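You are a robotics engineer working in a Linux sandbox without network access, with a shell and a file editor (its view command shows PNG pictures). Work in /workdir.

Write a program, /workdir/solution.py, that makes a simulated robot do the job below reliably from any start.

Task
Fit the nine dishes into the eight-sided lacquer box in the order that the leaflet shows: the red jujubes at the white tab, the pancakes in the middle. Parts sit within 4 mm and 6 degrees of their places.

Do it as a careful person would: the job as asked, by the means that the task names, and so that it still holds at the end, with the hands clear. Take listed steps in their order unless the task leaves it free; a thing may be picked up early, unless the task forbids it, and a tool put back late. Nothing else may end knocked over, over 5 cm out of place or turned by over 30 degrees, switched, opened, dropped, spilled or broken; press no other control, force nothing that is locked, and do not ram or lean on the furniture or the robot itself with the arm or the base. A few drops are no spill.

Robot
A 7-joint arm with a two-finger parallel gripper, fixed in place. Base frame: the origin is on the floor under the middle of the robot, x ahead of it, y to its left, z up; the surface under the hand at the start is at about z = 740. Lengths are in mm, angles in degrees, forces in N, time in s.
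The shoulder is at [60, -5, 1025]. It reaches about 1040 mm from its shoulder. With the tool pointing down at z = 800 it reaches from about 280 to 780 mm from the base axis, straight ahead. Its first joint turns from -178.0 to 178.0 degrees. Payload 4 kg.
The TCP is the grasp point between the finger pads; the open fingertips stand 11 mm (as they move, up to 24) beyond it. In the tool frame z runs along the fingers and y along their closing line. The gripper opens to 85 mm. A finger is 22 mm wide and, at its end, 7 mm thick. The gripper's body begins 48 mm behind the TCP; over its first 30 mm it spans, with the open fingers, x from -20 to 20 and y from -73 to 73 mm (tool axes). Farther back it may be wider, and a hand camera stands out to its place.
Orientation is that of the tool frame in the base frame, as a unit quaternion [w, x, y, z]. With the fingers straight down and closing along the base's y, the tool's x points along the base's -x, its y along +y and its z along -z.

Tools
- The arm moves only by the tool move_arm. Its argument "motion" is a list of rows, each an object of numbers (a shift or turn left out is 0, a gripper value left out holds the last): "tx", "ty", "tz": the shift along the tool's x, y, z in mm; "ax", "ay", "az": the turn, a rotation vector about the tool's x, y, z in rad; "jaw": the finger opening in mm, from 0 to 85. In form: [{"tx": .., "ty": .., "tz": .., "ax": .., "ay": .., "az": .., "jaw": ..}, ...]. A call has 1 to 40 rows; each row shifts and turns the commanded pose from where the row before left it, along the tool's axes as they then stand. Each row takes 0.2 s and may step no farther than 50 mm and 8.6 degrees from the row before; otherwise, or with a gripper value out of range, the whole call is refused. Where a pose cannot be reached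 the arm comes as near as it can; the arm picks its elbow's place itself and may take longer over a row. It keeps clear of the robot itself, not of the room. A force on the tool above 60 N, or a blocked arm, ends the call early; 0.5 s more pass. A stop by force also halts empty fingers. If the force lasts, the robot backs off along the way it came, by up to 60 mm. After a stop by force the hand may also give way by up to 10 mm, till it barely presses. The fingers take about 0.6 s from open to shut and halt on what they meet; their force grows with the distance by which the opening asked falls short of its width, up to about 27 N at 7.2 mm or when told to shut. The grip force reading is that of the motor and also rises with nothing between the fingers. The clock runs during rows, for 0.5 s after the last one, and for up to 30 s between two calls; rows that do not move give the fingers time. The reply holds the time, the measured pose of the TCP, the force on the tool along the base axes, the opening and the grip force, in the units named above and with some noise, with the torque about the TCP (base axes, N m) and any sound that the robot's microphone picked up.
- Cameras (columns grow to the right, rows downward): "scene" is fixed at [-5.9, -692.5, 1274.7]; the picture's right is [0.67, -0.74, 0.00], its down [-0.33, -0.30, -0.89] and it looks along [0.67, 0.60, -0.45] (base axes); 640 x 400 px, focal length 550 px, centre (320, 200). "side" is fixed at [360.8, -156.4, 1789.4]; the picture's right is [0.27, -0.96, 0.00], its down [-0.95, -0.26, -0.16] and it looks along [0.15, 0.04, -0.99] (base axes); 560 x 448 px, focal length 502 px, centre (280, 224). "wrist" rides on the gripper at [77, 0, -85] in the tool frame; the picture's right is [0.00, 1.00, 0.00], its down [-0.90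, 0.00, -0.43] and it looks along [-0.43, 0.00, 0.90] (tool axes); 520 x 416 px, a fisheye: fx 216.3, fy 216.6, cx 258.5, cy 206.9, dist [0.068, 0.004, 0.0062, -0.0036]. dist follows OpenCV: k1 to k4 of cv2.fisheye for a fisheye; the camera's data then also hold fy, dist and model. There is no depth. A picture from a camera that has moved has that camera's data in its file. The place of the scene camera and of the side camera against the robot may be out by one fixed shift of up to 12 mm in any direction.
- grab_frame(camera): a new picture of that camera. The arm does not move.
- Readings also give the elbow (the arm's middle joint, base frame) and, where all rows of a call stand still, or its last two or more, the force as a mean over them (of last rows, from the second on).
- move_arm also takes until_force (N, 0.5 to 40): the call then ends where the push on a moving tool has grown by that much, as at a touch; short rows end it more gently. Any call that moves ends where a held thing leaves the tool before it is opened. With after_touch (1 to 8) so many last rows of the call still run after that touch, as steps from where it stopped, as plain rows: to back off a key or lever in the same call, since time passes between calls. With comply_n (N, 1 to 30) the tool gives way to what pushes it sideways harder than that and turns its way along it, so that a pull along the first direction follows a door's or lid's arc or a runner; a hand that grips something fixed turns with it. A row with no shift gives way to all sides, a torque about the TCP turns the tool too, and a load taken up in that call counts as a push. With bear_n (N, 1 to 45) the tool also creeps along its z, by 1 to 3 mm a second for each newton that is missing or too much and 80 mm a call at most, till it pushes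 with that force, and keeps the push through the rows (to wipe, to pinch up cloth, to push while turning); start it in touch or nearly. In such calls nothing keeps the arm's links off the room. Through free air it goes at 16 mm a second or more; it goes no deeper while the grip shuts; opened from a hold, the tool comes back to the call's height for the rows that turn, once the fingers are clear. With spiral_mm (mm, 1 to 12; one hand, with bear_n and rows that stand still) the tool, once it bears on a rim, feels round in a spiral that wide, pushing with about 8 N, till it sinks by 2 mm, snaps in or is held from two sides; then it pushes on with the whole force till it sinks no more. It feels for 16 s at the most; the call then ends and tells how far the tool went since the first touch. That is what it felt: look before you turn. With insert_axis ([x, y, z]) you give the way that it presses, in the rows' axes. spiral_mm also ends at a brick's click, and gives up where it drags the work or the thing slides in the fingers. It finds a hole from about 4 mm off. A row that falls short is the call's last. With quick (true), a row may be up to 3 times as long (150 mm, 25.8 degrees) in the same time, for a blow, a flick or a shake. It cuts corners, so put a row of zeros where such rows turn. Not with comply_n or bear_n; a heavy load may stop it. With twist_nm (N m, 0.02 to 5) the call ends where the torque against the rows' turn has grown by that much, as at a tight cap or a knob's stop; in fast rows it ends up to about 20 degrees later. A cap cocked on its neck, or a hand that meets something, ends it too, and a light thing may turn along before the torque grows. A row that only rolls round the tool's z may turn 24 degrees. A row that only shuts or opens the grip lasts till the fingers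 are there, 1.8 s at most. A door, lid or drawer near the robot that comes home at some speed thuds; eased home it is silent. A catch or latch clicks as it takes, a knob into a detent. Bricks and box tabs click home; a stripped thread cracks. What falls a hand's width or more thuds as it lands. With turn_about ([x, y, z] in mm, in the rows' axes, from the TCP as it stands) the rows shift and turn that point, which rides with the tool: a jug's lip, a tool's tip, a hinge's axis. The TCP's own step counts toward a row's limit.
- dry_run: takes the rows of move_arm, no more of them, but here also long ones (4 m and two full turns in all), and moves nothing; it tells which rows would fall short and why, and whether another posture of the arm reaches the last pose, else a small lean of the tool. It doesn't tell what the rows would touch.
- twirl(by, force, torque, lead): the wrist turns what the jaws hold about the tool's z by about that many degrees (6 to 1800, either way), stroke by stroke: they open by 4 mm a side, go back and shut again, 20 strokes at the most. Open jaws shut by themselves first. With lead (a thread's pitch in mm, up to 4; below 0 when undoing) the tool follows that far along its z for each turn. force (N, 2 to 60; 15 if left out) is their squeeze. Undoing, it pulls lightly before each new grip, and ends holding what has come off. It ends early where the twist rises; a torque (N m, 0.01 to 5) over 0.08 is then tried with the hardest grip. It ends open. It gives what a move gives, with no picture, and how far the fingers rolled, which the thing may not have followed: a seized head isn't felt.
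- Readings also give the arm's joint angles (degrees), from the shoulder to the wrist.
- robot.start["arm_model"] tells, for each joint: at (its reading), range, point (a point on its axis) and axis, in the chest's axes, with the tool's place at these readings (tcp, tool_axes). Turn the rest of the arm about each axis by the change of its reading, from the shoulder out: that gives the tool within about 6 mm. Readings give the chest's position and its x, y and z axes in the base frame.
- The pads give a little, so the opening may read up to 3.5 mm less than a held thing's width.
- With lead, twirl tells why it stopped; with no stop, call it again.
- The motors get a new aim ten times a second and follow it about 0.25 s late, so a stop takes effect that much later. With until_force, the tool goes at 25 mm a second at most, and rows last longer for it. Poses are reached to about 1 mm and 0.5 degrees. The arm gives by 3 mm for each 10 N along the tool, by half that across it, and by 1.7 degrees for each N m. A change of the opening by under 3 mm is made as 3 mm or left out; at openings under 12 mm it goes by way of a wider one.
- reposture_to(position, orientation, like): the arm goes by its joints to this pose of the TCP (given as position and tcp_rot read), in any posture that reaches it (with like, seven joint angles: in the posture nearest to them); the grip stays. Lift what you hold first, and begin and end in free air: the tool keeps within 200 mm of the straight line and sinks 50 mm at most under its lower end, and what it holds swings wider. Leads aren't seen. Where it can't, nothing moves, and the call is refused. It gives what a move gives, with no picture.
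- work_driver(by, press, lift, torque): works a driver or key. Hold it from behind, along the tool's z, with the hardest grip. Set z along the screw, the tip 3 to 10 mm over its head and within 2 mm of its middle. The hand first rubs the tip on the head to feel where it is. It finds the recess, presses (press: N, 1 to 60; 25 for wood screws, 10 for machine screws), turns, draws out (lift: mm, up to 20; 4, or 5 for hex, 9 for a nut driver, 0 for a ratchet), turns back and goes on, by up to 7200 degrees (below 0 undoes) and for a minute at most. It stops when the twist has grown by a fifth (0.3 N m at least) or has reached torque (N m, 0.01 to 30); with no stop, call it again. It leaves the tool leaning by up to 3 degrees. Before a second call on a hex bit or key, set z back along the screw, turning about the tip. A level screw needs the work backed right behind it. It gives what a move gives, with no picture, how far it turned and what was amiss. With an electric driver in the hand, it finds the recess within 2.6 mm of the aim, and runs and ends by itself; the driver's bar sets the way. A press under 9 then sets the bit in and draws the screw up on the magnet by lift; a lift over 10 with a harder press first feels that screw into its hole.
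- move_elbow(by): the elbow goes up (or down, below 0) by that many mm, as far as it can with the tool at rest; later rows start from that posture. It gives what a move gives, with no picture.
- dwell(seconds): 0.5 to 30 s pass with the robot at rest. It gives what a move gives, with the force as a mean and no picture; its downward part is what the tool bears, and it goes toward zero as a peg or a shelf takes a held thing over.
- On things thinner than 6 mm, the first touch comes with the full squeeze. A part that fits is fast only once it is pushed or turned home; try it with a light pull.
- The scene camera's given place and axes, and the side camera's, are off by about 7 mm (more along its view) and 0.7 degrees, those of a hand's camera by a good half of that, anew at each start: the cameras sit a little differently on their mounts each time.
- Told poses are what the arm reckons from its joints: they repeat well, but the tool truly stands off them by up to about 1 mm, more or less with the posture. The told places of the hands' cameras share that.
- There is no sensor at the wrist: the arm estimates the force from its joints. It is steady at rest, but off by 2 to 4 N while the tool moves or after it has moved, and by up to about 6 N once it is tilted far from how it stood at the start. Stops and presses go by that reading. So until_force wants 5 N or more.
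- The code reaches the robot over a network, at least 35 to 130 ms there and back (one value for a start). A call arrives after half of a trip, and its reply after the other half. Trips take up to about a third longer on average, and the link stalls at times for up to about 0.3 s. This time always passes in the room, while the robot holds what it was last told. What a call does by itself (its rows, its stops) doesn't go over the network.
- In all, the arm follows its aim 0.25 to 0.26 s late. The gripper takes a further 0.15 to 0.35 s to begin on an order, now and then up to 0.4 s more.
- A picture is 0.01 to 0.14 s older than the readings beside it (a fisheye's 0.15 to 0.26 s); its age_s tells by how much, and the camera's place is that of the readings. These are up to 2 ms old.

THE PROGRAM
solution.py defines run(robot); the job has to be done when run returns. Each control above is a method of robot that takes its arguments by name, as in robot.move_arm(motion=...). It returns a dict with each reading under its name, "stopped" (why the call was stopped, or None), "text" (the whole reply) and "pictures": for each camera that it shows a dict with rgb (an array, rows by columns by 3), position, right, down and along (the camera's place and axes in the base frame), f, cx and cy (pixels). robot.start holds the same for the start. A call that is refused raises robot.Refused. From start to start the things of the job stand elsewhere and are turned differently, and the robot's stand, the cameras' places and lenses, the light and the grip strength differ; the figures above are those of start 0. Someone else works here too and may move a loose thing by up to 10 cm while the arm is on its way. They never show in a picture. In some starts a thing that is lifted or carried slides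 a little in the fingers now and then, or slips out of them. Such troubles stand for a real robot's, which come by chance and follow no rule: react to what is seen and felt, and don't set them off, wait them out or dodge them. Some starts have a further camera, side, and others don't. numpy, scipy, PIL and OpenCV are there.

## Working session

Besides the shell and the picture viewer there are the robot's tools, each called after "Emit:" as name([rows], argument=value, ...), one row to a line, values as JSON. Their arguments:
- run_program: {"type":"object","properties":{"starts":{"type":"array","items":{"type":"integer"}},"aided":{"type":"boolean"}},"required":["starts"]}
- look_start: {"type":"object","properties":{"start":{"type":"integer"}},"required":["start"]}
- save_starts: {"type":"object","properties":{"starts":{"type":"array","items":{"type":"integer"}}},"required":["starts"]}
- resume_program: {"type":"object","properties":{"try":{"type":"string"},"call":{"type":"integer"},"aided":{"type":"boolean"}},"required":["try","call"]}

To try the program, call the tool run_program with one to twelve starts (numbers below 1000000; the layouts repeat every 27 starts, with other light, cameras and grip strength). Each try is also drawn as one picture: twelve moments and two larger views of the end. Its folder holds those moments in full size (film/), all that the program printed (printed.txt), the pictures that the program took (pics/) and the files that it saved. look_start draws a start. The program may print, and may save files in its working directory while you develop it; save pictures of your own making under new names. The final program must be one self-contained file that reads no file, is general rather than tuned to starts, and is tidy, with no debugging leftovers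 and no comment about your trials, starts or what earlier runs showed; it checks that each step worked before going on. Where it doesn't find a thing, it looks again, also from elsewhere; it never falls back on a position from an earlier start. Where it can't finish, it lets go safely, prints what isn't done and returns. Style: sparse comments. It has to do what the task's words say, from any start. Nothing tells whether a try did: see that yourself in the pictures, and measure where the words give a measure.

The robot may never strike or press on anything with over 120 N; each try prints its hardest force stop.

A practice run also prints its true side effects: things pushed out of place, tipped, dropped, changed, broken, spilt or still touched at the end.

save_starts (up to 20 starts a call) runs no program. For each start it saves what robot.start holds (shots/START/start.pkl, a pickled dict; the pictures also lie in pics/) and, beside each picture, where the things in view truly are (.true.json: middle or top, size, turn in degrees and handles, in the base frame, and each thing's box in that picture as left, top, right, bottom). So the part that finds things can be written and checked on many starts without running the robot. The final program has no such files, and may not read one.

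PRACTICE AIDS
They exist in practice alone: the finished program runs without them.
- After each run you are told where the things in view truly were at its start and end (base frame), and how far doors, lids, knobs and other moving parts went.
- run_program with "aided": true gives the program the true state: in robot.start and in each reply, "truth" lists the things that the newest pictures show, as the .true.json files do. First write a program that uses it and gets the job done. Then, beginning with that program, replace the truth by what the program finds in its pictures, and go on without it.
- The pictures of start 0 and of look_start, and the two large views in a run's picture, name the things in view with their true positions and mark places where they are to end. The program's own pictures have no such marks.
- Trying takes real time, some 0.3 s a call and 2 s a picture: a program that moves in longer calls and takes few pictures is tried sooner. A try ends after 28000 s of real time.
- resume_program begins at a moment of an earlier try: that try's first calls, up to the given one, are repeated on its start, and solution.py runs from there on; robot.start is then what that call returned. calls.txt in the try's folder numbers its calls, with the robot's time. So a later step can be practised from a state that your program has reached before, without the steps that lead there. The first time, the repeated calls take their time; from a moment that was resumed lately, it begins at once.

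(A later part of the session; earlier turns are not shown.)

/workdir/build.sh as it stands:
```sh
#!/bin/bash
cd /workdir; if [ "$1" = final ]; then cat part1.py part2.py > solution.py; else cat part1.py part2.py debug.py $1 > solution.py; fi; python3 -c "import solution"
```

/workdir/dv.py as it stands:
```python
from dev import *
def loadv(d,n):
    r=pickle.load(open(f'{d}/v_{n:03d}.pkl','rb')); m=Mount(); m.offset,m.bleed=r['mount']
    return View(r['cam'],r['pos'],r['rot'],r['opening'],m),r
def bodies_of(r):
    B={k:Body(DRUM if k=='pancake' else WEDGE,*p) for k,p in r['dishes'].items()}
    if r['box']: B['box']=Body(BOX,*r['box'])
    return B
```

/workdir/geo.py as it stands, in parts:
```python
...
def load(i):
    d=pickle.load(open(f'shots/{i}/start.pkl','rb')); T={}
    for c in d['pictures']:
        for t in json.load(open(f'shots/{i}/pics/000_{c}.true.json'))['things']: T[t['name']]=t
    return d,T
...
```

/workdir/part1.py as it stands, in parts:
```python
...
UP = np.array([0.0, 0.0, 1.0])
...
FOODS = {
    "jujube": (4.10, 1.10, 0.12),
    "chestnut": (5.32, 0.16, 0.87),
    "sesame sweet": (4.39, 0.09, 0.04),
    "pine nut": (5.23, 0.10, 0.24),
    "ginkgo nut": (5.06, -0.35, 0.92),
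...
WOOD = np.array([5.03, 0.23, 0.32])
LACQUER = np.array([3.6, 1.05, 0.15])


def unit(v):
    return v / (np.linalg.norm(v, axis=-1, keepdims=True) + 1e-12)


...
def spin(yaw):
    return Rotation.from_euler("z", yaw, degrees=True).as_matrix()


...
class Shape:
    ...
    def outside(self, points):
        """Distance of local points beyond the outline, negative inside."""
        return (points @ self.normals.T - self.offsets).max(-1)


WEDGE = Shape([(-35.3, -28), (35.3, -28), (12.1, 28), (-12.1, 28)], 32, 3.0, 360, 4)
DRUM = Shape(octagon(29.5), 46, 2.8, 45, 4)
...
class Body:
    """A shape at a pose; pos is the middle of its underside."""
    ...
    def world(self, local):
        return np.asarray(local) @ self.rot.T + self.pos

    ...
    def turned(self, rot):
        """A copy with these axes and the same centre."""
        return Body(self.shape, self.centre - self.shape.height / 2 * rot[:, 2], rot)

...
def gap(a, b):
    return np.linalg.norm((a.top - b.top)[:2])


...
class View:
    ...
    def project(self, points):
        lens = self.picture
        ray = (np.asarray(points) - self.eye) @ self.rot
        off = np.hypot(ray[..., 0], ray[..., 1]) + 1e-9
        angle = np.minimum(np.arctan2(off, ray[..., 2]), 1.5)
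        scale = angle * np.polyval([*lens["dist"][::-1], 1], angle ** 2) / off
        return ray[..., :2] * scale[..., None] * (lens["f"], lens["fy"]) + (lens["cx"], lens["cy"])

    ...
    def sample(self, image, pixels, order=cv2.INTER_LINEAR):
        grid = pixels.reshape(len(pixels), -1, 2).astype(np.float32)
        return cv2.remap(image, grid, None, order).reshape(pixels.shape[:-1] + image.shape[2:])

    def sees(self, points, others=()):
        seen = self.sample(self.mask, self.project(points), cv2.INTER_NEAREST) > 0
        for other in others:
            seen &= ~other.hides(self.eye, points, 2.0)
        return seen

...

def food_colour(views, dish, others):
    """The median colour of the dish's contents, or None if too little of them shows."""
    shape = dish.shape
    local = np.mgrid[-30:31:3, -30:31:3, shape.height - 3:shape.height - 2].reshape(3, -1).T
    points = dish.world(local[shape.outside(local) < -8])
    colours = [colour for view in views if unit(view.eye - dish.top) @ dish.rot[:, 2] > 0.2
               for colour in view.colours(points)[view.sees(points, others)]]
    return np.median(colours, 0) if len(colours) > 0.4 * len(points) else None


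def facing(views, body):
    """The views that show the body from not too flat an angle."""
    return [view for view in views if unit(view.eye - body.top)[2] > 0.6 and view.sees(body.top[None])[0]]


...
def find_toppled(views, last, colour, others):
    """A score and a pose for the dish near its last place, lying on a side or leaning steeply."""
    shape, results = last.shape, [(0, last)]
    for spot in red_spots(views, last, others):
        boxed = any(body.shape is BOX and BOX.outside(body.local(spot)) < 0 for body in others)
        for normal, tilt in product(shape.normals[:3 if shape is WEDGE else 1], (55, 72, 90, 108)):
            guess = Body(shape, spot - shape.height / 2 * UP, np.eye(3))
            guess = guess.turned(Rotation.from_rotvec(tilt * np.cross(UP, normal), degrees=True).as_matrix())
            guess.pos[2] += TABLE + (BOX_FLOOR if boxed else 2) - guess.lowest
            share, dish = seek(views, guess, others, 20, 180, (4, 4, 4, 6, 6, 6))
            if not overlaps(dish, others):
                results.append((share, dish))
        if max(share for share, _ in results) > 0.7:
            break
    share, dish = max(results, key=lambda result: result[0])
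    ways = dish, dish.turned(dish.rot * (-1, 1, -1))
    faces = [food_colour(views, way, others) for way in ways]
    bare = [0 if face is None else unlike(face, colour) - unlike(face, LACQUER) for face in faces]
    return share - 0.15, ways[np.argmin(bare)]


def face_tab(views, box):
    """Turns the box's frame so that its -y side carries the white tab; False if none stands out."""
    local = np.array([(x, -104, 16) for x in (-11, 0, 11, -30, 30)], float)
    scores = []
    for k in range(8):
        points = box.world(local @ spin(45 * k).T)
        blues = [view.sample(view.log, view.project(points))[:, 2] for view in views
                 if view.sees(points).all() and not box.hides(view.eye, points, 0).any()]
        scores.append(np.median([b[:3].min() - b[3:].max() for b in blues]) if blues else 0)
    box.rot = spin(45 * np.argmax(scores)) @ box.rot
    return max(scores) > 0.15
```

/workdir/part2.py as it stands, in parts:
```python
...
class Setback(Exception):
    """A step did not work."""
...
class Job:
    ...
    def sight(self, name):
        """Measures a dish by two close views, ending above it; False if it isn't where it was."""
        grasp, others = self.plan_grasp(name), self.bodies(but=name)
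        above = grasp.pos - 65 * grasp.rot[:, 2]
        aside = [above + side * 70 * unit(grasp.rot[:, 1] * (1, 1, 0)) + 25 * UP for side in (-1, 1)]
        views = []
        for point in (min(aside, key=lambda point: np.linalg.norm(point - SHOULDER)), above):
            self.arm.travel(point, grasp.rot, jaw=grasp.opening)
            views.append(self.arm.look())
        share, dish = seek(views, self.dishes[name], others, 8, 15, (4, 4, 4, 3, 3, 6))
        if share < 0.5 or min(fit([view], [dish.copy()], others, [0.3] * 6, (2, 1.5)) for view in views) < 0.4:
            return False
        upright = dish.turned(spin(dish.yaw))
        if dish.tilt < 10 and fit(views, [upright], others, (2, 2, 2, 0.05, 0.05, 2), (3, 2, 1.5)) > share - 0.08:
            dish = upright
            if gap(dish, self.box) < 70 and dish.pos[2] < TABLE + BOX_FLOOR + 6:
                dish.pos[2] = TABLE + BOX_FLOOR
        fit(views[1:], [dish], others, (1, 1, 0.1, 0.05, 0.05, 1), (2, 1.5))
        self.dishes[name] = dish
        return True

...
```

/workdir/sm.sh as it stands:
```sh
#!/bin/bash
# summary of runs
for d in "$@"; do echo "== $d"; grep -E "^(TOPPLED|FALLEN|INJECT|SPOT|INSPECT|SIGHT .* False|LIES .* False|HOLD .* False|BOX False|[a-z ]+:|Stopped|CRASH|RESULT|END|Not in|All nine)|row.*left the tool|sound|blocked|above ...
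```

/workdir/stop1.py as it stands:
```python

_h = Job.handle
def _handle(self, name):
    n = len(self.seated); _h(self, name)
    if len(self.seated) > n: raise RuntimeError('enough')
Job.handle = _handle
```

```bash
cd /workdir && cat > t24.py <<'EOF'
import pickle,numpy as np
R=pickle.load(open('tex.pkl','rb'))
np.set_printoptions(precision=2,suppress=True,linewidth=200)
for flip in (False,True):
    X=np.array([r[6]*r[4] for r in R if r[3]==flip]); print(flip,np.percentile(X,[0,1,2,5,25,50,95,99,100]))
low=sorted([r for r in R if not r[3]],key=lambda r:r[6]*r[4])[:34]
for r in low: print(r[0][5:],r[1],round(r[4]),round(r[6]*r[4],1),r[7])
EOF
python3 t24.py; grep -H "^TOPPLED" runs/*/printed.txt | awk '{print}' | cut -c6-150 | grep -v " 0\.[0-3][0-9] \[" | grep -v " -0\." | head -40
```

```text
False [ 0.29  1.14 10.67 12.85 15.62 17.95 25.87 31.29 38.72]
True [0.74 0.78 0.84 1.03 1.48 1.97 3.22 4.01 4.28]
026_start133 169 241 0.3 [5.52 0.04 0.04]
026_start133 172 270 0.8 [4.88 0.63 0.15]
026_start133 139 244 0.8 [4.75 0.73 0.16]
026_start133 151 333 0.9 [4.16 1.25 0.27]
026_start133 142 214 0.9 [4.16 1.15 0.23]
026_start133 145 214 1.0 [3.72 1.34 0.31]
026_start133 163 214 1.0 [3.84 1.3  0.29]
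026_start133 175 223 1.1 [3.75 1.47 0.35]
026_start133 181 338 1.1 [4.01 1.38 0.32]
026_start133 178 281 1.1 [3.63 1.52 0.41]
026_start133 160 305 1.2 [3.74 1.5  0.4 ]
026_start133 166 211 1.5 [3.34 1.5  0.42]
026_start133 148 212 1.5 [3.42 1.49 0.41]
026_start133 157 380 2.0 [4.12 1.28 0.29]
026_start133 229 315 9.6 [4.37 1.09 0.18]
026_start133 196 423 9.7 [4.44 1.05 0.18]
026_start133 244 422 10.3 [4.32 1.07 0.18]
026_start133 262 310 10.6 [4.14 1.14 0.2 ]
026_start133 292 423 10.7 [4.35 1.07 0.18]
026_start133 151 313 10.9 [4.32 1.09 0.18]
026_start133 295 417 11.2 [4.17 1.18 0.21]
026_start133 160 338 11.2 [4.15 1.15 0.2 ]
026_start133 277 315 11.3 [4.29 1.08 0.18]
026_start133 238 335 11.3 [4.11 1.16 0.2 ]
026_start133 247 416 11.6 [4.19 1.17 0.21]
026_start133 259 230 11.7 [4.1  1.14 0.19]
024_start116 58 229 11.8 [4.28 1.01 0.12]
026_start133 67 233 11.8 [4.26 1.1  0.19]
026_start133 214 310 12.0 [4.22 1.14 0.2 ]
026_start133 286 334 12.0 [4.09 1.14 0.2 ]
026_start133 199 416 12.0 [4.21 1.17 0.21]
026_start133 178 313 12.1 [4.11 1.15 0.2 ]
026_start133 103 230 12.1 [4.03 1.17 0.2 ]
026_start133 211 230 12.1 [4.03 1.16 0.2 ]
014_start20/printed.txt:TOPPLED ginkgo nut 1 9 s 0.64 [692.8 149.3 763.9] y-140 t90 true ([693.0, 150.0, 762.0], 152.0, 90)
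018_start17/printed.txt:TOPPLED sesame sweet 52 10 s 0.76 [352.2 -56.3 762. ] y-5 t91 true ([353.0, -57.0, 762.0], 62.0, 90)
026_start130/printed.txt:TOPPLED pine nut 51 10 s 0.70 [699.6 -47.3 778.2] y37 t78 true ([700.0, -47.0, 777.0], 46.0, 78)
026_start133/printed.txt:TOPPLED walnut 116 8 s 0.62 [667.  117.  763.8] y-115 t90 true ([580.0, 48.0, 775.0], 58.0, 91)
027_start133/printed.txt:TOPPLED walnut 1 55 s 0.45 [580.2  48.  777.2] y131 t91 true ([580.0, 48.0, 775.0], 60.0, 90)
027_start133/printed.txt:TOPPLED walnut 9 53 s 0.50 [580.1  47.2 775. ] y128 t91 true ([580.0, 48.0, 775.0], 61.0, 90)
027_start133/printed.txt:TOPPLED walnut 15 47 s 0.51 [580.1  47.5 774.7] y127 t91 true ([580.0, 48.0, 775.0], 61.0, 90)
027_start133/printed.txt:TOPPLED walnut 21 52 s 0.45 [579.7  48.1 773.1] y129 t93 true ([580.0, 48.0, 775.0], 61.0, 90)
027_start133/printed.txt:TOPPLED walnut 27 44 s 0.51 [580.2  47.4 774.7] y128 t91 true ([580.0, 48.0, 775.0], 61.0, 90)
027_start133/printed.txt:TOPPLED walnut 35 45 s 0.49 [581.4  46.8 777. ] y129 t88 true ([582.0, 47.0, 774.0], 62.0, 90)
027_start133/printed.txt:TOPPLED walnut 43 52 s 0.46 [582.9  45.8 774.4] y128 t91 true ([583.0, 46.0, 774.0], 62.0, 90)
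027_start133/printed.txt:TOPPLED walnut 51 59 s 0.48 [583.7  45.6 777. ] y128 t88 true ([584.0, 46.0, 774.0], 61.0, 90)
027_start133/printed.txt:TOPPLED walnut 59 59 s 0.49 [584.1  44.9 776.5] y128 t88 true ([585.0, 46.0, 774.0], 61.0, 90)
028_start133/printed.txt:TOPPLED walnut 1 52 s 0.50 [580.3  47.8 777.2] y130 t91 true ([580.0, 48.0, 775.0], 60.0, 90)
029_start135/printed.txt:TOPPLED ginkgo nut 93 16 s 0.64 [719.5  40.2 773.3] y152 t61 true ([719.0, 40.0, 772.0], 152.0, 61)
029_start140/printed.txt:TOPPLED rice puff 122 18 s 0.76 [ 490.6 -342.9  768.2] y149 t90 true ([491.0, -343.0, 768.0], 149.0, 90)
032_start145/printed.txt:TOPPLED sesame sweet 53 35 s 0.74 [ 615.  -101.8  777. ] y-1 t61 true ([614.0, -102.0, 775.0], -1.0, 61)
032_start149/printed.txt:TOPPLED jujube 24 24 s 0.78 [ 269.2 -466.7  769.2] y-124 t91 true ([269.0, -467.0, 768.0], -124.0, 90)
032_start149/printed.txt:TOPPLED ginkgo nut 112 32 s 0.70 [ 557.1 -495.2  768.5] y85 t91 true ([558.0, -496.0, 768.0], 85.0, 90)
032_start149/printed.txt:TOPPLED ginkgo nut 120 18 s 0.72 [ 386.7 -205.6  768.9] y130 t90 true ([386.0, -207.0, 768.0], 129.0, 90)
032_start149/printed.txt:TOPPLED ginkgo nut 128 11 s 0.73 [ 407.4 -239.6  768.9] y150 t90 true ([407.0, -241.0, 768.0], 151.0, 90)
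032_start150/printed.txt:TOPPLED ginkgo nut 80 21 s 0.73 [ 641.  -151.1  766.8] y-175 t91 true ([640.0, -151.0, 766.0], -107.0, 90)
032_start151/printed.txt:TOPPLED jujube 16 134 s 0.41 [584.7  52.5 779.7] y-162 t108 true ([587.0, 46.0, 768.0], -108.0, 0)
```

```bash
cd /workdir && python3 - <<'EOF'
s=open('part1.py').read()
old=s[s.index('def food_colour('):s.index('def facing(')]
new='''def contents(views, dish, others):
    """For each view, the points that it shows on the dish's contents; none if they are too few."""
    shape = dish.shape
    local = np.mgrid[-30:31:3, -30:31:3, shape.height - 3:shape.height - 2].reshape(3, -1).T
    points = dish.world(local[shape.outside(local) < -8])
    shown = [(view, points[view.sees(points, others)]) for view in views
             if unit(view.eye - dish.top) @ dish.rot[:, 2] > 0.2]
    return [pair for pair in shown if len(pair[1])] if sum(len(seen) for _, seen in shown) > 0.4 * len(points) else []


def food_colour(views, dish, others):
    colours = [view.colours(points) for view, points in contents(views, dish, others)]
    return np.median(np.concatenate(colours), 0) if colours else None


def shows_base(views, dish, others):
    """Whether smooth, red lacquer lies where the dish's contents should be."""
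    steps, bumps = np.array([3 * dish.rot @ spin(angle)[:, 0] for angle in (0, 60, 120)]), []
    for view, points in contents(views, dish, others):
        left, middle, right = (view.sample(view.log, view.project(points[:, None] + k * steps)) for k in (-1, 0, 1))
        bumps += list(abs(left + right - 2 * middle)[..., 0].max(1) * np.linalg.norm(view.eye - dish.top))
    return bool(bumps) and np.median(bumps) < 13 and food_colour(views, dish, others)[1] > 0.8


'''
s=s.replace(old,new)
open('part1.py','w').write(s)
EOF
./build.sh; cat dev.py | head -20
cat > t25.py <<'EOF'
import time,sys,re,glob,os
from dv import *
np.set_printoptions(precision=2,suppress=True)
jobs=[]
for f in sorted(glob.glob('runs/*/printed.txt')):
    for m in re.finditer(r'^TOPPLED ([a-z ]+) (\d+) \d+ s (\S+) ',open(f).read(),re.M):
        if float(m.group(3))>0.42 and not ('027_' in f and int(m.group(2))>1) and '026_start133' not in f: jobs.append((f[:-12],m.group(1),int(m.group(2))))
def bump(views,dish,others):
    steps, bumps = np.array([3 * dish.rot @ spin(angle)[:, 0] for angle in (0, 60, 120)]), []
    for view, points in contents(views, dish, others):
        left, middle, right = (view.sample(view.log, view.project(points[:, None] + k * steps)) for k in (-1, 0, 1))
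        bumps += list(abs(left + right - 2 * middle)[..., 0].max(1) * np.linalg.norm(view.eye - dish.top))
    return round(float(np.median(bumps)),1) if bumps else None
def one(j):
    d,name,n0=j
    V=[]
    try:
        for n in range(n0,n0+4): v,r=loadv(d,n); V.append(v)
    except Exception as e: return str(e)
    B=bodies_of(r); last=B.pop(name); others=list(B.values()); col=r['colours'][name]
    s2,b=find_toppled(V,last,col,others)
    ways=b,b.turned(b.rot*(-1,1,-1))
    return f"{d[5:]} {name} {n0} {s2:.2f} t{b.tilt:.0f} "+" | ".join(f"{food_colour(V,w,others)} {bump(V,w,others)} {shows_base(V,w,others)}" for w in ways)
from multiprocessing import Pool
cv2.setNumThreads(1)
with Pool(os.cpu_count()) as p:
    for o in p.imap(one,jobs): print(o,flush=True)
EOF
time python3 t25.py
```

```text
import pickle,glob,sys,time
from mont import mont
exec(open('part1.py').read())
def qR(q): return Rotation.from_quat([q[1],q[2],q[3],q[0]]).as_matrix()
def recs(d):
    return [pickle.load(open(f,'rb')) for f in sorted(glob.glob(d+'/rec_*.pkl'))]
def mkview(r,m):
    s=r['state']; return View(r['cam'],np.array(s['position']),qR(s['tcp_rot']),s['width'],m)
def tbodies(T):
    out={}
    for n in FOODS:
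        t=T.get(n+' dish')
        if t:
            sh=DRUM if n=='pancake' else WEDGE
            out[n]=Body(sh,[*t['centre'][:2],t['centre'][2]-sh.height/2],spin(t['yaw']))
    t=T['eight-sided lacquer box']; a=np.radians(t['yaw'])
    out['box']=Body(BOX,[*(np.array(t['centre'][:2])+8*np.array([-np.sin(a),np.cos(a)])),740],spin(t['yaw']))
    return out
def draw(v,B,S=2,crop=None,gam=.7):
    im=np.ascontiguousarray((255*(v.rgb[...,::-1]/255)**gam).astype(np.uint8))
014_start20 ginkgo nut 1 0.64 t90 None None False | [3.72 0.92 0.29] 3.9 True
018_start17 sesame sweet 52 0.76 t91 None None False | [3.72 0.76 0.41] 4.8 False
026_start130 pine nut 51 0.70 t78 [4.02 0.29 0.35] 23.5 False | [3.98 0.51 0.4 ] 5.8 False
027_start133 walnut 1 0.45 t91 None None False | [2.54 1.77 0.41] 5.4 True
028_start133 walnut 1 0.50 t91 None None False | [2.39 1.78 0.35] 5.5 True
029_start135 ginkgo nut 93 0.64 t61 [ 4.54 -0.36  0.88] 56.7 False | None None False
029_start140 rice puff 122 0.76 t90 None None False | [3.53 0.63 0.43] 4.6 False
032_start145 sesame sweet 53 0.74 t61 [3.28 0.25 0.09] 30.9 False | None None False
032_start149 jujube 24 0.78 t91 None None False | [3.56 0.79 0.34] 10.8 False
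032_start149 ginkgo nut 112 0.70 t91 None None False | [3.93 0.61 0.34] 7.7 False
032_start149 ginkgo nut 120 0.72 t90 [ 4.35 -0.26  0.79] 24.1 False | None None False
032_start149 ginkgo nut 128 0.73 t90 None None False | [4.04 0.53 0.34] 8.7 False
032_start150 ginkgo nut 80 0.73 t91 None None False | [4.46 0.44 0.17] 3.0 False
real	2m2.968s
user	3m55.615s
sys	0m0.213s
```

```bash
cd /workdir && cat > t26.py <<'EOF'
import glob,sys,os
from dv import *
np.set_printoptions(precision=1,suppress=True,linewidth=200)
def bump(views,dish,others):
    steps, bumps = np.array([3 * dish.rot @ spin(angle)[:, 0] for angle in (0, 60, 120)]), []
    for view, points in contents(views, dish, others):
        left, middle, right = (view.sample(view.log, view.project(points[:, None] + k * steps)) for k in (-1, 0, 1))
        bumps += list(abs(left + right - 2 * middle)[..., 0].max(1) * np.linalg.norm(view.eye - dish.top))
    return float(np.median(bumps)) if bumps else None
def one(d):
    out=[]
    for f in sorted(glob.glob(d+'/v_*.pkl'))[10:50:4]:
        n=int(f[-7:-4]); v,r=loadv(d,n)
        if not r['truth']: continue
        for name in FOODS:
            t=r['truth'].get(name+' dish')
            if not t or t['centre'][2]>785 or t['tilt']>5: continue
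            B=bodies_of(r); e=B.pop(name,None); sh=DRUM if name=='pancake' else WEDGE
            b=Body(sh,np.array(t['centre'])-sh.height/2*UP,spin(t['yaw']))
            if e is None or gap(e,b)>5 or np.linalg.norm(v.eye-b.top)>350: continue
            x=bump([v],b,list(B.values()))
            if x: out.append((name,unit(v.eye-b.top)[2],x))
    return out
from multiprocessing import Pool
cv2.setNumThreads(1)
ds=sorted(glob.glob('runs/02[459]_*')+glob.glob('runs/032_*'))
with Pool(os.cpu_count()) as p: R=sum(p.map(one,ds),[])
for name in FOODS:
    print(name,*[(len(X),np.percentile(X,[0,5,50,100])) for lo,hi in ((0.2,0.6),(0.6,1)) for X in [[r[2] for r in R if r[0]==name and lo<r[1]<=hi]] if X])
EOF
time python3 t26.py
```

```text
jujube (17, array([28.1, 31.3, 44.5, 67.3])) (137, array([12.6, 27.3, 36.9, 58.5]))
chestnut (7, array([27.7, 28.1, 36.7, 49.2])) (128, array([ 6.2, 10.9, 29.2, 80.1]))
sesame sweet (7, array([ 66.8,  67.2,  89.9, 129.4])) (86, array([ 48. ,  50.1,  77.9, 152.6]))
pine nut (29, array([17.3, 24.1, 68.1, 95.7])) (135, array([ 31.7,  47.1,  75.7, 160.5]))
ginkgo nut (4, array([ 62.5,  67.4, 110.9, 146.8])) (71, array([ 51.3,  60.5,  81.6, 151.9]))
persimmon (12, array([17.2, 21.2, 38.1, 67.9])) (24, array([21.8, 24.3, 31.3, 42.7]))
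walnut (41, array([37.9, 39.6, 53.2, 68.2])) (25, array([37.8, 38.6, 49.8, 64. ]))
rice puff (29, array([12.3, 23. , 36.5, 55.5])) (72, array([ 6.2, 15. , 38.3, 57.9]))
pancake (23, array([0.6, 0.6, 1.5, 5.1])) (56, array([0.3, 0.5, 1.4, 3.7]))
real	0m4.460s
user	0m6.810s
sys	0m0.566s
```

```bash
cd /workdir && python3 - <<'EOF'
s=open('part1.py').read()
s=s.replace('''def shows_base(views, dish, others):
    """Whether smooth, red lacquer lies where the dish's contents should be."""''','''def shows_base(views, dish, others, redness):
    """Whether smooth, red lacquer lies where the dish's contents should be."""''')
s=s.replace("np.median(bumps) < 13 and food_colour(views, dish, others)[1] > 0.8","np.median(bumps) < 13 and food_colour(views, dish, others)[1] > redness")
old=s[s.index("    faces = [food_colour(views, way"):s.index("def face_tab")]
s=s.replace(old,'''    doubt = [2 * shows_base(views, way, others, 0.35) - bool(contents(views, way, others)) for way in ways]
    return share - 0.15, ways[np.argmin(doubt)]


''')
s=s.replace("LACQUER = np.array([3.6, 1.05, 0.15])\n","")
open('part1.py','w').write(s)
s=open('part2.py').read()
s=s.replace('''        upright = dish.turned(spin(dish.yaw))
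''','''        if name in self.fallen and dish.tilt < 50 and shows_base(views, dish, others, 0.8):
            raise Setback("it lies upside down")
        upright = dish.turned(spin(dish.yaw))
''')
open('part2.py','w').write(s)
EOF
grep -n LACQUER part*.py; ./build.sh
cat > t27.py <<'EOF'
import time,sys,re,glob,os
from dv import *
np.set_printoptions(precision=1,suppress=True,linewidth=200)
def bump(views,dish,others):
    steps, bumps = np.array([3 * dish.rot @ spin(angle)[:, 0] for angle in (0, 60, 120)]), []
    for view, points in contents(views, dish, others):
        left, middle, right = (view.sample(view.log, view.project(points[:, None] + k * steps)) for k in (-1, 0, 1))
        bumps += list(abs(left + right - 2 * middle)[..., 0].max(1) * np.linalg.norm(view.eye - dish.top))
    return float(np.median(bumps)) if bumps else -1
out=[]
for f in sorted(glob.glob('runs/0[23]*/printed.txt')):
    n=0
    for l in open(f):
        if l.startswith('   look'): n=int(l.split()[1])
        m=re.match(r'SIGHT jujube True \[(.*?)\] y(\S+) t(\S+)',l)
        if m and float(m.group(3))<1 and os.path.exists(f[:-12]+f'/v_{n:03d}.pkl'):
            V=[loadv(f[:-12],k)[0] for k in (n-1,n)]; B=bodies_of(loadv(f[:-12],n)[1]); B.pop('jujube')
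            b=Body(WEDGE,[float(x) for x in m.group(1).split()],spin(float(m.group(2))))
            out.append((round(bump(V,b,list(B.values())),1),f[5:-12],n,bool(shows_base(V,b,list(B.values()),0.8))))
out.sort(); print(len(out),out[:12])
EOF
python3 t27.py
```

```text
part1_v2.py:36:LACQUER = np.array([3.6, 1.05, 0.15])
part1_v2.py:531:    bare = [0 if face is None else unlike(face, colour) - unlike(face, LACQUER) for face in faces]
part1_v4.py:36:LACQUER = np.array([3.6, 1.05, 0.15])
part1_v4.py:544:    bare = [0 if face is None else unlike(face, colour) - unlike(face, LACQUER) for face in faces]
part1_v5.py:37:LACQUER = np.array([3.6, 1.05, 0.15])
part1_v5.py:545:    bare = [0 if face is None else unlike(face, colour) - unlike(face, LACQUER) for face in faces]
part1_v6.py:37:LACQUER = np.array([3.6, 1.05, 0.15])
part1_v6.py:563:    bare = [0 if face is None else unlike(face, colour) - unlike(face, LACQUER) for face in faces]
106 [(4.9, '032_start149', 45, True), (5.9, '032_start149', 37, True), (30.3, '026_start129', 21, False), (32.2, '032_start151', 30, False), (33.7, '026_start130', 12, False), (33.8, '024_start116', 36, False), (34.3, '032_start151', 21, False), (34.4, '024_start116', 16, False), (34.9, '024_start116', 25, False), (35.3, '022_start102', 12, False), (35.5, '032_start151', 12, False), (36.6, '025_start2011', 12, False)]
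```

```bash
cd /workdir && sed -i 's/if name in self.fallen and dish.tilt < 50 and shows_base/if dish.tilt < 50 and shows_base/' part2.py && python3 mkres.py runs/032_start149 24 jujube && ./build.sh "res.py stop1.py" && N=30 ./sm.sh runs/032_start149
```

```text
resume at call 54
== runs/032_start149
jujube: it has been moved
SIGHT jujube False [ 331.2 -663.8  743.9] y147.9 t0.0
   mv t101 [ 366.1 -436.2  835.5   48.1    0.2   -0.2] err[-13.6 -12.9  -2.4  -1.8   0.1  -0. ] F[ 1.9 -2.6 -0.7] w31.5 j[-14  84  95]  stopped in row 14: the held thing 
jujube: it slipped out
FALLEN jujube 24 20 s 0.25 [ 262.7 -465.   764.6] y56 t18 true ([269.0, -467.0, 768.0], -124.0, 90)
TOPPLED jujube 24 24 s 0.78 [ 269.2 -466.7  769.2] y-124 t91 true ([269.0, -467.0, 768.0], -124.0, 90)
SPOT [ 159.6 -436.9  760.7] y-78.0 t38.0
INJECT [-143.     8.3  852.4] 0.0
jujube: it slipped out
FALLEN jujube 32 19 s 0.61 [ 230.8 -438.5  756.6] y54 t1 true ([230.0, -439.0, 756.0], -126.0, 180)
   mv t178 [ 231.2 -438.   813.6 -125.8   -0.3    0.1] err[ 0.3  0.  -0.3  0.1 -0.1 -0.1] F[ 1.5 -1.1 -0.3] w0.7 j[ 28 101 -35]  stopped in row 6: the held thing left the
jujube: it slipped out
FALLEN jujube 40 37 s 0.58 [ 231.8 -455.8  756.2] y84 t2 true ([232.0, -456.0, 756.0], -96.0, 180)
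TOPPLED jujube 40 108 s 0.33 [ 240.3 -457.7  779.7] y85 t69 true ([232.0, -456.0, 756.0], -96.0, 180)
INJECT [-43.7  37.7 794.9] 56.0
INJECT [-57.7  -2.9 795.1] 56.3
INJECT [  4.7 -57.2 807.6] 0.0
pine nut: it slipped out
   mv t343 [ 416.5 -531.8  840.     2.7    0.    -0.3] err[-1.1 -1.1 -5.2 -0.1 -0.2 -0. ] F[ 1.8 -1.1  0.4] w0.0 j[-5 56 57]  stopped in row 3: the held thing left the to
FALLEN pine nut 70 34 s 0.62 [ 417.1 -550.   768.9] y2 t4 true ([416.0, -551.0, 768.0], 2.0, 0)
BOX False [ 411.8 -474.6  740. ] y-132.5 t0.0
pine nut: the box is not where it was
SPOT [ 160.  -437.2  744. ] y2.5 t0.0
BOX False [ 411.8 -474.6  740. ] y-132.5 t0.0
INSPECT 3
INJECT [  2.3 -64.2 833.7] 0.0
pine nut: it slipped out
FALLEN pine nut 89 15 s 0.77 [ 417.9 -543.6  767.2] y5 t1 true ([419.0, -544.0, 768.0], 5.0, 0)
INJECT [  3.2 -58.  810.4] 0.0
pine nut: it slipped out
```

Emit:
resume_program(try="032_start149", call=54, aided=true)

```text
start 149: the program ran to its end; ended at 254 s after 93 calls; force stops 0; side effects: none; picture: runs/033_start149/film.png
truly, at the start (base frame, mm): eight-sided lacquer box middle [406.0, -470.0, 753.0], turned -132.0 degrees; jujube dish middle [331.0, -665.0, 760.0], turned 148.0 degrees; chestnut dish middle [612.0, -404.0, 760.0], turned -170.0 degrees; sesame sweet dish middle [516.0, -307.0, 760.0], turned -55.0 degrees; pine nut dish middle [213.0, -558.0, 760.0], turned 28.0 degrees; ginkgo nut dish middle [718.0, -349.0, 760.0], turned -156.0 degrees; persimmon dish middle [99.0, -684.0, 760.0], turned -142.0 degrees; walnut dish middle [280.0, -753.0, 760.0], turned 43.0 degrees; rice puff dish middle [598.0, -225.0, 760.0], turned 35.0 degrees; pancake dish middle [215.0, -674.0, 767.0], turned -122.0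 degrees; cream feast tray middle [605.0, -315.0, 746.0], turned -135.0 degrees
truly, at the end (base frame, mm): eight-sided lacquer box middle [406.0, -470.0, 753.0], turned -132.0 degrees; jujube dish middle [367.0, -436.0, 768.0], turned -132.0 degrees; chestnut dish middle [612.0, -404.0, 760.0], turned -170.0 degrees; sesame sweet dish middle [516.0, -307.0, 760.0], turned -55.0 degrees; pine nut dish middle [213.0, -558.0, 760.0], turned 28.0 degrees; ginkgo nut dish middle [718.0, -349.0, 760.0], turned -156.0 degrees; persimmon dish middle [99.0, -684.0, 760.0], turned -142.0 degrees; walnut dish middle [280.0, -753.0, 760.0], turned 43.0 degrees; rice puff dish middle [598.0, -225.0, 760.0], turned 35.0 degrees; pancake dish middle [215.0, -674.0, 767.0], turned -122.0 degrees; cream feast tray middle [605.0, -315.0, 746.0], turned -135.0 degrees; grey feast tray middle [215.0, -674.0, 746.0], turned -132.0 degrees; platter leaflet middle [657.0, -639.0, 873.0], turned -136.0 degrees
  ~~~~~~~~~~~^^^^^^
  File "solution.py", line 1302, in _handle
    if len(self.seated) > n: raise RuntimeError('enough')
                             ^^^^^^^^^^^^^^^^^^^^^^^^^^^^
RuntimeError: enough

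   mv t252 [ 378.4 -430.2  916.   -53.5    0.    -0. ] err[ 0.1 -0.3  0.2  0.2 -0.2  0.2] F[ 0.  -1.2 -0.1] w84.7 j[19 79 10]  
   look 31
   mv t254 [ 378.5 -430.5  917.2  -53.3   -0.2    0.2] err[ 0.1  0.1  0.1 -0.1 -0.   0. ] F[-0.2 -1.2 -0.8] w84.7 j[19 79 10]  
RESULT FAIL [428. 156.   0.] [  1.1 269.6 256.3 203.6 310.4 428.  364.4 269.2 279.8]
END 253.8 31
                                                                                                                                                                                                                                                                                                                                                                                                                                                                                                                                                                                                                                                                                                                                                                                                                                                                                                                                                                                                                                                                                                                                                                                                                                                                                                                                                                                                                                                                                                                                                                                                                                                                                                                                                                                                                                                                                                                                                                                                           .
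```

```bash
cd /workdir && grep -n -B14 -A22 "^BOX False" runs/032_start149/printed.txt | cut -c1-170 | head -70
```

```text
503-     fit 0.69 [ 416.9 -549.6  753.4] y2.2 t0.4
504-   mv t370 [ 416.7 -549.7  789.9    2.    -0.     0. ] err[ 0.5 -0.2  0.2 -0.  -0.1  0.1] F[ 1.4 -1.9  0.9] w64.8 j[-4 53 57] feel 
505-   jaws 0 56.0 43.0
506-   mv t374 [ 417.1 -550.   827.6    1.9   -0.1    0.1] err[-0.3  0.4 -0.2 -0.   0.  -0.1] F[ 0.3  0.7 -3.1] w56.0 j[-4 51 57]  
507-   look 77
508-     fit 0.66 [ 415.2 -549.4  788.9] y2.0 t0.6
509-HOLD pine nut True [-1.6 -0.3 38.5] 0.6 at [ 415.2 -549.4  788.9] y2.0 t0.6
510-CAN pine nut True
511-   mv t375 [ 416.8 -549.6  834.2    1.9   -0.1   -0. ] err[ 0.4 -0.6 -0.3  0.  -0.   0.1] F[ 2.4 -0.8 -0.1] w56.0 j[-4 50 57]  
512-   mv t377 [ 415.5 -534.3  836.6    2.5    0.    -0.6] err[-0.3  0.7 -0.2  0.  -0.1 -0.3] F[ 1.2  0.  -1. ] w56.0 j[-5 56 57]  
513-   look 78
514-     fit 0.60 [ 415.1 -533.3  798.2] y2.5 t0.5
515-HOLD pine nut True [-0.7 -0.4 38.2] 0.5 at [ 415.1 -533.3  798.2] y2.5 t0.5
516-     fit 0.35 [ 413.6 -477.5  740.1] y-130.9 t0.0
517:BOX False [ 411.8 -474.6  740. ] y-132.5 t0.0
518-pine nut: the box is not where it was
519-SPOT [ 160.  -437.2  744. ] y2.5 t0.0
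520-   mv t382 [ 160.3 -437.6  835.4    2.5   -0.    -0.5] err[ 0.4 -0.   1.1  0.   0.3  0. ] F[-0.8  0.6  0.1] w56.0 j[ -7 103  75]  
521-   mv t387 [ 160.3 -437.6  770.2    2.5   -0.    -0.5] err[ 0.5  0.2  8.6  0.  -0.2 -0. ] F[ 0.1 -0.5  0.4] w56.0 j[ -6 106  74] feel stopped in row 23: the force on 
522-   jaws 74 73.8 0.3
523-   mv t391 [ 160.4 -437.2  828.8    2.5   -0.2   -0.5] err[ 0.   0.  -0.1  0.   0.   0. ] F[ 0.5 -1.2 -1. ] w73.8 j[ -7 104  75]  
524-   mv t392 [ 160.4 -437.2  840.     2.5   -0.2   -0.5] err[ 0.5  0.1 -0.1 -0.   0.   0. ] F[ 0.4 -1.1 -1.8] w73.8 j[ -7 103  75]  
525-   mv t394 [ 328.2 -468.5  900.   -60.2    0.    -0. ] err[ 0.3 -0.5 -0.4  0.1  0.1  0.1] F[ 1.5 -0.5 -0.9] w84.7 j[10 79  6]  
526-   look 79
527-   mv t396 [ 430.3 -392.9  900.   -46.7    0.    -0. ] err[ 0.3 -0.4  0.3 -0.3  0.1 -0. ] F[ 0.9 -0.1 -1.1] w84.7 j[ 7 79  4]  
528-   look 80
529-     fit 0.38 [ 414.1 -479.   739.9] y-131.5 t0.0
530:BOX False [ 411.8 -474.6  740. ] y-132.5 t0.0
531-   mv t398 [ 379.  -430.4  990.   -53.5    0.    -0. ] err[-0.4 -0.3  0.3  0.5 -0.2 -0.2] F[ 0.6 -0.4  0.8] w84.7 j[10 72  5]  
532-   look 81
533-     fit 0.73 [ 413.8 -490.3  739.3] y2.0 t0.1
534-     fit 0.73 [ 413.8 -490.3  739.3] y2.0 t0.1
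535-     fit 0.45 [ 410.9 -493.7  728.4] y1.8 t0.0
536-     fit 0.73 [ 413.8 -490.3  739.4] y2.0 t0.1
537-     fit 0.73 [ 413.8 -490.3  739.4] y2.1 t0.1
538-     fit 0.73 [ 413.8 -490.3  739.5] y2.1 t0.1
539-     fit 0.74 [ 413.8 -490.3  739.5] y2.1 t0.1
540-     fit 0.20 [ 104.9 -126.7  755.2] y-0.9 t0.1
541-     fit 0.20 [  90.8 -108.5  736.5] y-0.1 t0.0
542-     fit 0.12 [ 235.5 -608.   763.1] y12.0 t0.1
543-     fit 0.23 [  85.  -101.8  728.9] y-0.8 t0.1
544-     fit 0.18 [  95.1 -114.5  742.2] y-0.4 t0.0
545-     fit 0.17 [ 100.  -120.   748.5] y-0.5 t0.1
546-     fit 0.18 [ 231.2 -614.   753.2] y3.6 t0.1
547-   mv t402 [ 444.8 -444.8  895.5 -124.2    0.    -0. ] err[-0.3  0.2  0.2 -0.3  0.3  0.2] F[0.9 0.  1.6] w84.7 j[ 25  68 -62]  
548-   look 82
549-   mv t407 [ 361.  -505.3  895.5   15.8    0.    -0. ] err[ 0.4 -0.4  0.2 -0.1 -0.2  0.1] F[ 0.8 -0.1  0.5] w84.7 j[-8 67 71]  
550-   look 83
551-     fit 0.80 [ 414.  -490.5  739.7] y2.0 t0.1
552-     fit 0.62 [ 371.9 -449.8  752.4] y-133.7 t0.0
```

```bash
cd /workdir && sed -n 455,492p runs/032_start149/printed.txt | cut -c1-200; python3 - <<'EOF'
import pickle
for n in range(60,80):
    r=pickle.load(open(f'runs/032_start149/v_{n:03d}.pkl','rb')); t=r['truth']['eight-sided lacquer box']; print(n,t['centre'],t['yaw'],end=' | ')
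EOF
N=30 ./sm.sh runs/033_start149
```

```text
  plan pine nut [ 212.6 -556.7  781.7] [28.2 -0.   0. ] tw 103 open 74
   mv t325 [ 212.6 -556.7  809.7   28.2   -0.     0. ] err[-0.3 -0.2  0.1 -0.1 -0.1 -0.1] F[ 0.1 -0.2 -1.2] w73.8 j[-12  75  95]  
   look 67
     fit 0.94 [ 212.6 -557.1  745. ] y28.0 t0.4
   mv t327 [ 212.6 -556.7  781.7   28.2   -0.     0. ] err[-0.1  0.  -0.6 -0.1  0.  -0.1] F[-0.2  0.1  1.2] w73.8 j[-12  76  95] feel 
   jaws 0 56.0 43.5
   mv t331 [ 212.6 -556.6  818.5   28.    -0.1   -0.1] err[ 0.4 -0.2  0.2  0.   0.   0. ] F[-0.5 -0.4 -2.3] w56.0 j[-12  75  95]  
   look 68
     fit 0.87 [ 212.3 -556.8  781.1] y28.0 t0.5
HOLD pine nut True [-0.7 -0.5 37.6] 0.6 at [ 212.3 -556.8  781.1] y28.0 t0.5
CAN pine nut True
   mv t334 [ 414.6 -534.1  848.9    2.9   -0.    -0.6] err[ 0.2  0.9 -0.4  0.3  0.3  0.1] F[ 1.  -0.1 -1.1] w56.0 j[-6 55 58]  
   look 69
     fit 0.71 [ 414.1 -532.6  805.4] y3.2 t0.4
HOLD pine nut True [-1.  -0.4 43.1] 0.2 at [ 414.1 -532.6  805.4] y3.2 t0.4
     fit 0.70 [ 411.9 -474.6  739.7] y-132.8 t0.0
     fit 0.86 [ 411.8 -474.6  739.6] y-132.5 t0.0
BOX True [ 411.8 -474.6  740. ] y-132.5 t0.0
   mv t335 [ 415.4 -538.4  841.1    2.5   -0.    -0.2] err[ 0.   0.1 -0.9 -0.  -0.2 -0.2] F[ 0.6  0.8 -0.4] w56.0 j[-5 54 57] feel 
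   mv t337 [ 415.4 -538.4  816.1    2.5   -0.    -0.2] err[-0.1  0.2  0.3 -0.  -0.1  0.3] F[ 2.2 -0.7 -0.6] w56.0 j[-5 55 57] feel 
   mv t338 [ 415.2 -533.2  816.1    2.5   -0.    -0.2] err[ 0.  -0.8  0.9 -0.   0.4 -0.2] F[ 0.8  0.4 -1.9] w56.0 j[-5 56 57] feel 
INJECT [  4.7 -57.2 807.6] 0.0
   mv t342 [ 415.2 -533.2  800.1    2.5   -0.    -0.2] err[ 1.3  1.4  7.5  0.2  0.1 -0.1] F[0.2 3.8 6.5] w0.0 j[-5 58 56] feel injected: the held thing left the tool
pine nut: it slipped out
   mv t343 [ 416.5 -531.8  840.     2.7    0.    -0.3] err[-1.1 -1.1 -5.2 -0.1 -0.2 -0. ] F[ 1.8 -1.1  0.4] w0.0 j[-5 56 57]  stopped in row 3: the held thing left the tool; the commanded pose is 
   mv t346 [ 360.4 -541.6  900.   -61.     0.    -0. ] err[ 0.2 -0.1 -0.3  0.1  0.1  0.2] F[ 0.1 -0.2  0.2] w84.7 j[ 9 58  4]  
   look 70
   mv t347 [ 325.  -470.8  900.   -60.6    0.    -0. ] err[ 0.   0.7  0.2 -0.3 -0.1 -0.2] F[ 0.6 -1.9 -0.7] w84.7 j[ 9 80  5]  
   look 71
   mv t349 [ 394.3 -424.4  900.   -51.8    0.    -0. ] err[-0.3  0.3 -0.4  0.2  0.   0. ] F[-1.1  0.   0.7] w84.7 j[ 7 79  4]  
   look 72
   mv t350 [ 446.3 -484.1  900.   -51.4    0.    -0. ] err[-0.3 -0.3 -0.3  0.2  0.   0.1] F[1.8 0.1 0.2] w84.7 j[ 7 58  4]  
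   look 73
FALLEN pine nut 70 34 s 0.62 [ 417.1 -550.   768.9] y2 t4 true ([416.0, -551.0, 768.0], 2.0, 0)
  plan pine nut [ 415.6 -550.3  789.7] [ 2.3  0.9 -4.1] tw 59 open 65
   mv t365 [ 408.2 -481.4  879.5    2.3    0.9   -4.1] err[ 0.5  0.1 -0.1 -0.3  0.2 -0.1] F[ 0.8 -0.7 -1.9] w64.8 j[-8 69 56]  
   look 74
   mv t366 [ 411.  -551.3  854.5    2.3    0.9   -4.1] err[-0.3  0.1 -0.3  0.2 -0.   0.1] F[-0.6 -1.9  0.5] w64.8 j[-7 52 60]  
60 [405.0, -470.0, 753.0] -132.0 | 61 [405.0, -470.0, 753.0] -132.0 | 62 [405.0, -470.0, 753.0] -132.0 | 63 [405.0, -470.0, 753.0] -132.0 | 64 [405.0, -470.0, 753.0] -132.0 | 65 [405.0, -470.0, 753.0] -132.0 | 66 [405.0, -470.0, 753.0] -132.0 | 67 [405.0, -470.0, 753.0] -132.0 | 68 [405.0, -470.0, 753.0] -132.0 | 69 [405.0, -470.0, 753.0] -132.0 | 70 [408.0, -486.0, 753.0] -133.0 | 71 [408.0, -486.0, 753.0] -133.0 | 72 [408.0, -486.0, 753.0] -133.0 | 73 [408.0, -486.0, 753.0] -133.0 | 74 [408.0, -486.0, 753.0] -133.0 | 75 [408.0, -486.0, 753.0] -133.0 | 76 [408.0, -486.0, 753.0] -133.0 | 77 [408.0, -486.0, 753.0] -133.0 | 78 [408.0, -486.0, 753.0] -133.0 | 79 [408.0, -486.0, 753.0] -133.0 | == runs/033_start149
FALLEN jujube 1 10 s 0.25 [ 263.9 -460.3  771.2] y40 t42 true ([269.0, -467.0, 768.0], -124.0, 90)
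TOPPLED jujube 1 12 s 0.77 [ 269.1 -466.6  768.7] y-124 t91 true ([269.0, -467.0, 768.0], -124.0, 90)
SPOT [ 159.6 -436.9  760.6] y-77.8 t38.0
FALLEN jujube 9 7 s 0.65 [ 157.9 -436.5  756.5] y-76 t1 true ([158.0, -437.0, 756.0], -76.0, 0)
   mv t184 [ 158.  -436.4  815.   -76.     0.3   -0.1] err[ 0.3 -0.7 -0.2 -0.  -0.2 -0. ] F[-0.6  1.1 -1.4] w42.7 j[ 16 105  15]  stopped in row 6: the held thing left th
jujube: it slipped out
FALLEN jujube 17 7 s 0.69 [ 173.6 -433.5  756.3] y-80 t2 true ([173.0, -434.0, 756.0], -80.0, 0)
SPOT [ 147.7 -420.8  744. ] y-79.9 t0.0
CRASH Traceback (most recent call last):
    try: _run(robot)
RESULT FAIL [428. 156.   0.] [  1.1 269.6 256.3 203.6 310.4 428.  364.4 269.2 279.8]
END 253.8 31
```

```bash
cd /workdir && cp part1.py part1_v7.py && cp part2.py part2_v7.py && ./build.sh final && wc -l solution.py && awk 'length>120' solution.py | wc -l && grep -nE "truth|open\(|pickle|debug" solution.py; python3 -m pyflakes solution.py 2>&1 | head; cat > chk.py <<'EOF'
# usage: python3 chk.py < file ; each line: start bx by byaw then 9 x (x y z yaw) in leaflet order
import sys,numpy as np
for l in sys.stdin:
    v=[float(x) for x in l.split()]
    if not v: continue
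    s,bx,by,yaw=v[:4]; D=np.array(v[4:]).reshape(9,4); a=np.radians(yaw)
    c=np.array([bx,by])+8*np.array([-np.sin(a),np.cos(a)]); E=[]
    for k,d in enumerate(D):
        p=np.radians(yaw+45*k); q=np.r_[c+59*(k<8)*np.array([np.sin(p),-np.cos(p)]),768 if k<8 else 775]
        per=360 if k<8 else 45
        E.append((np.linalg.norm(d[:3]-q),abs((d[3]-yaw-45*k+per/2)%per-per/2)))
    E=np.array(E); print(int(s),'OK' if E[:,0].max()<4 and E[:,1].max()<6 else 'FAIL',E.max(0).round(1))
EOF
```

```text
1210 solution.py
0
python3.13: No module named pyflakes
```

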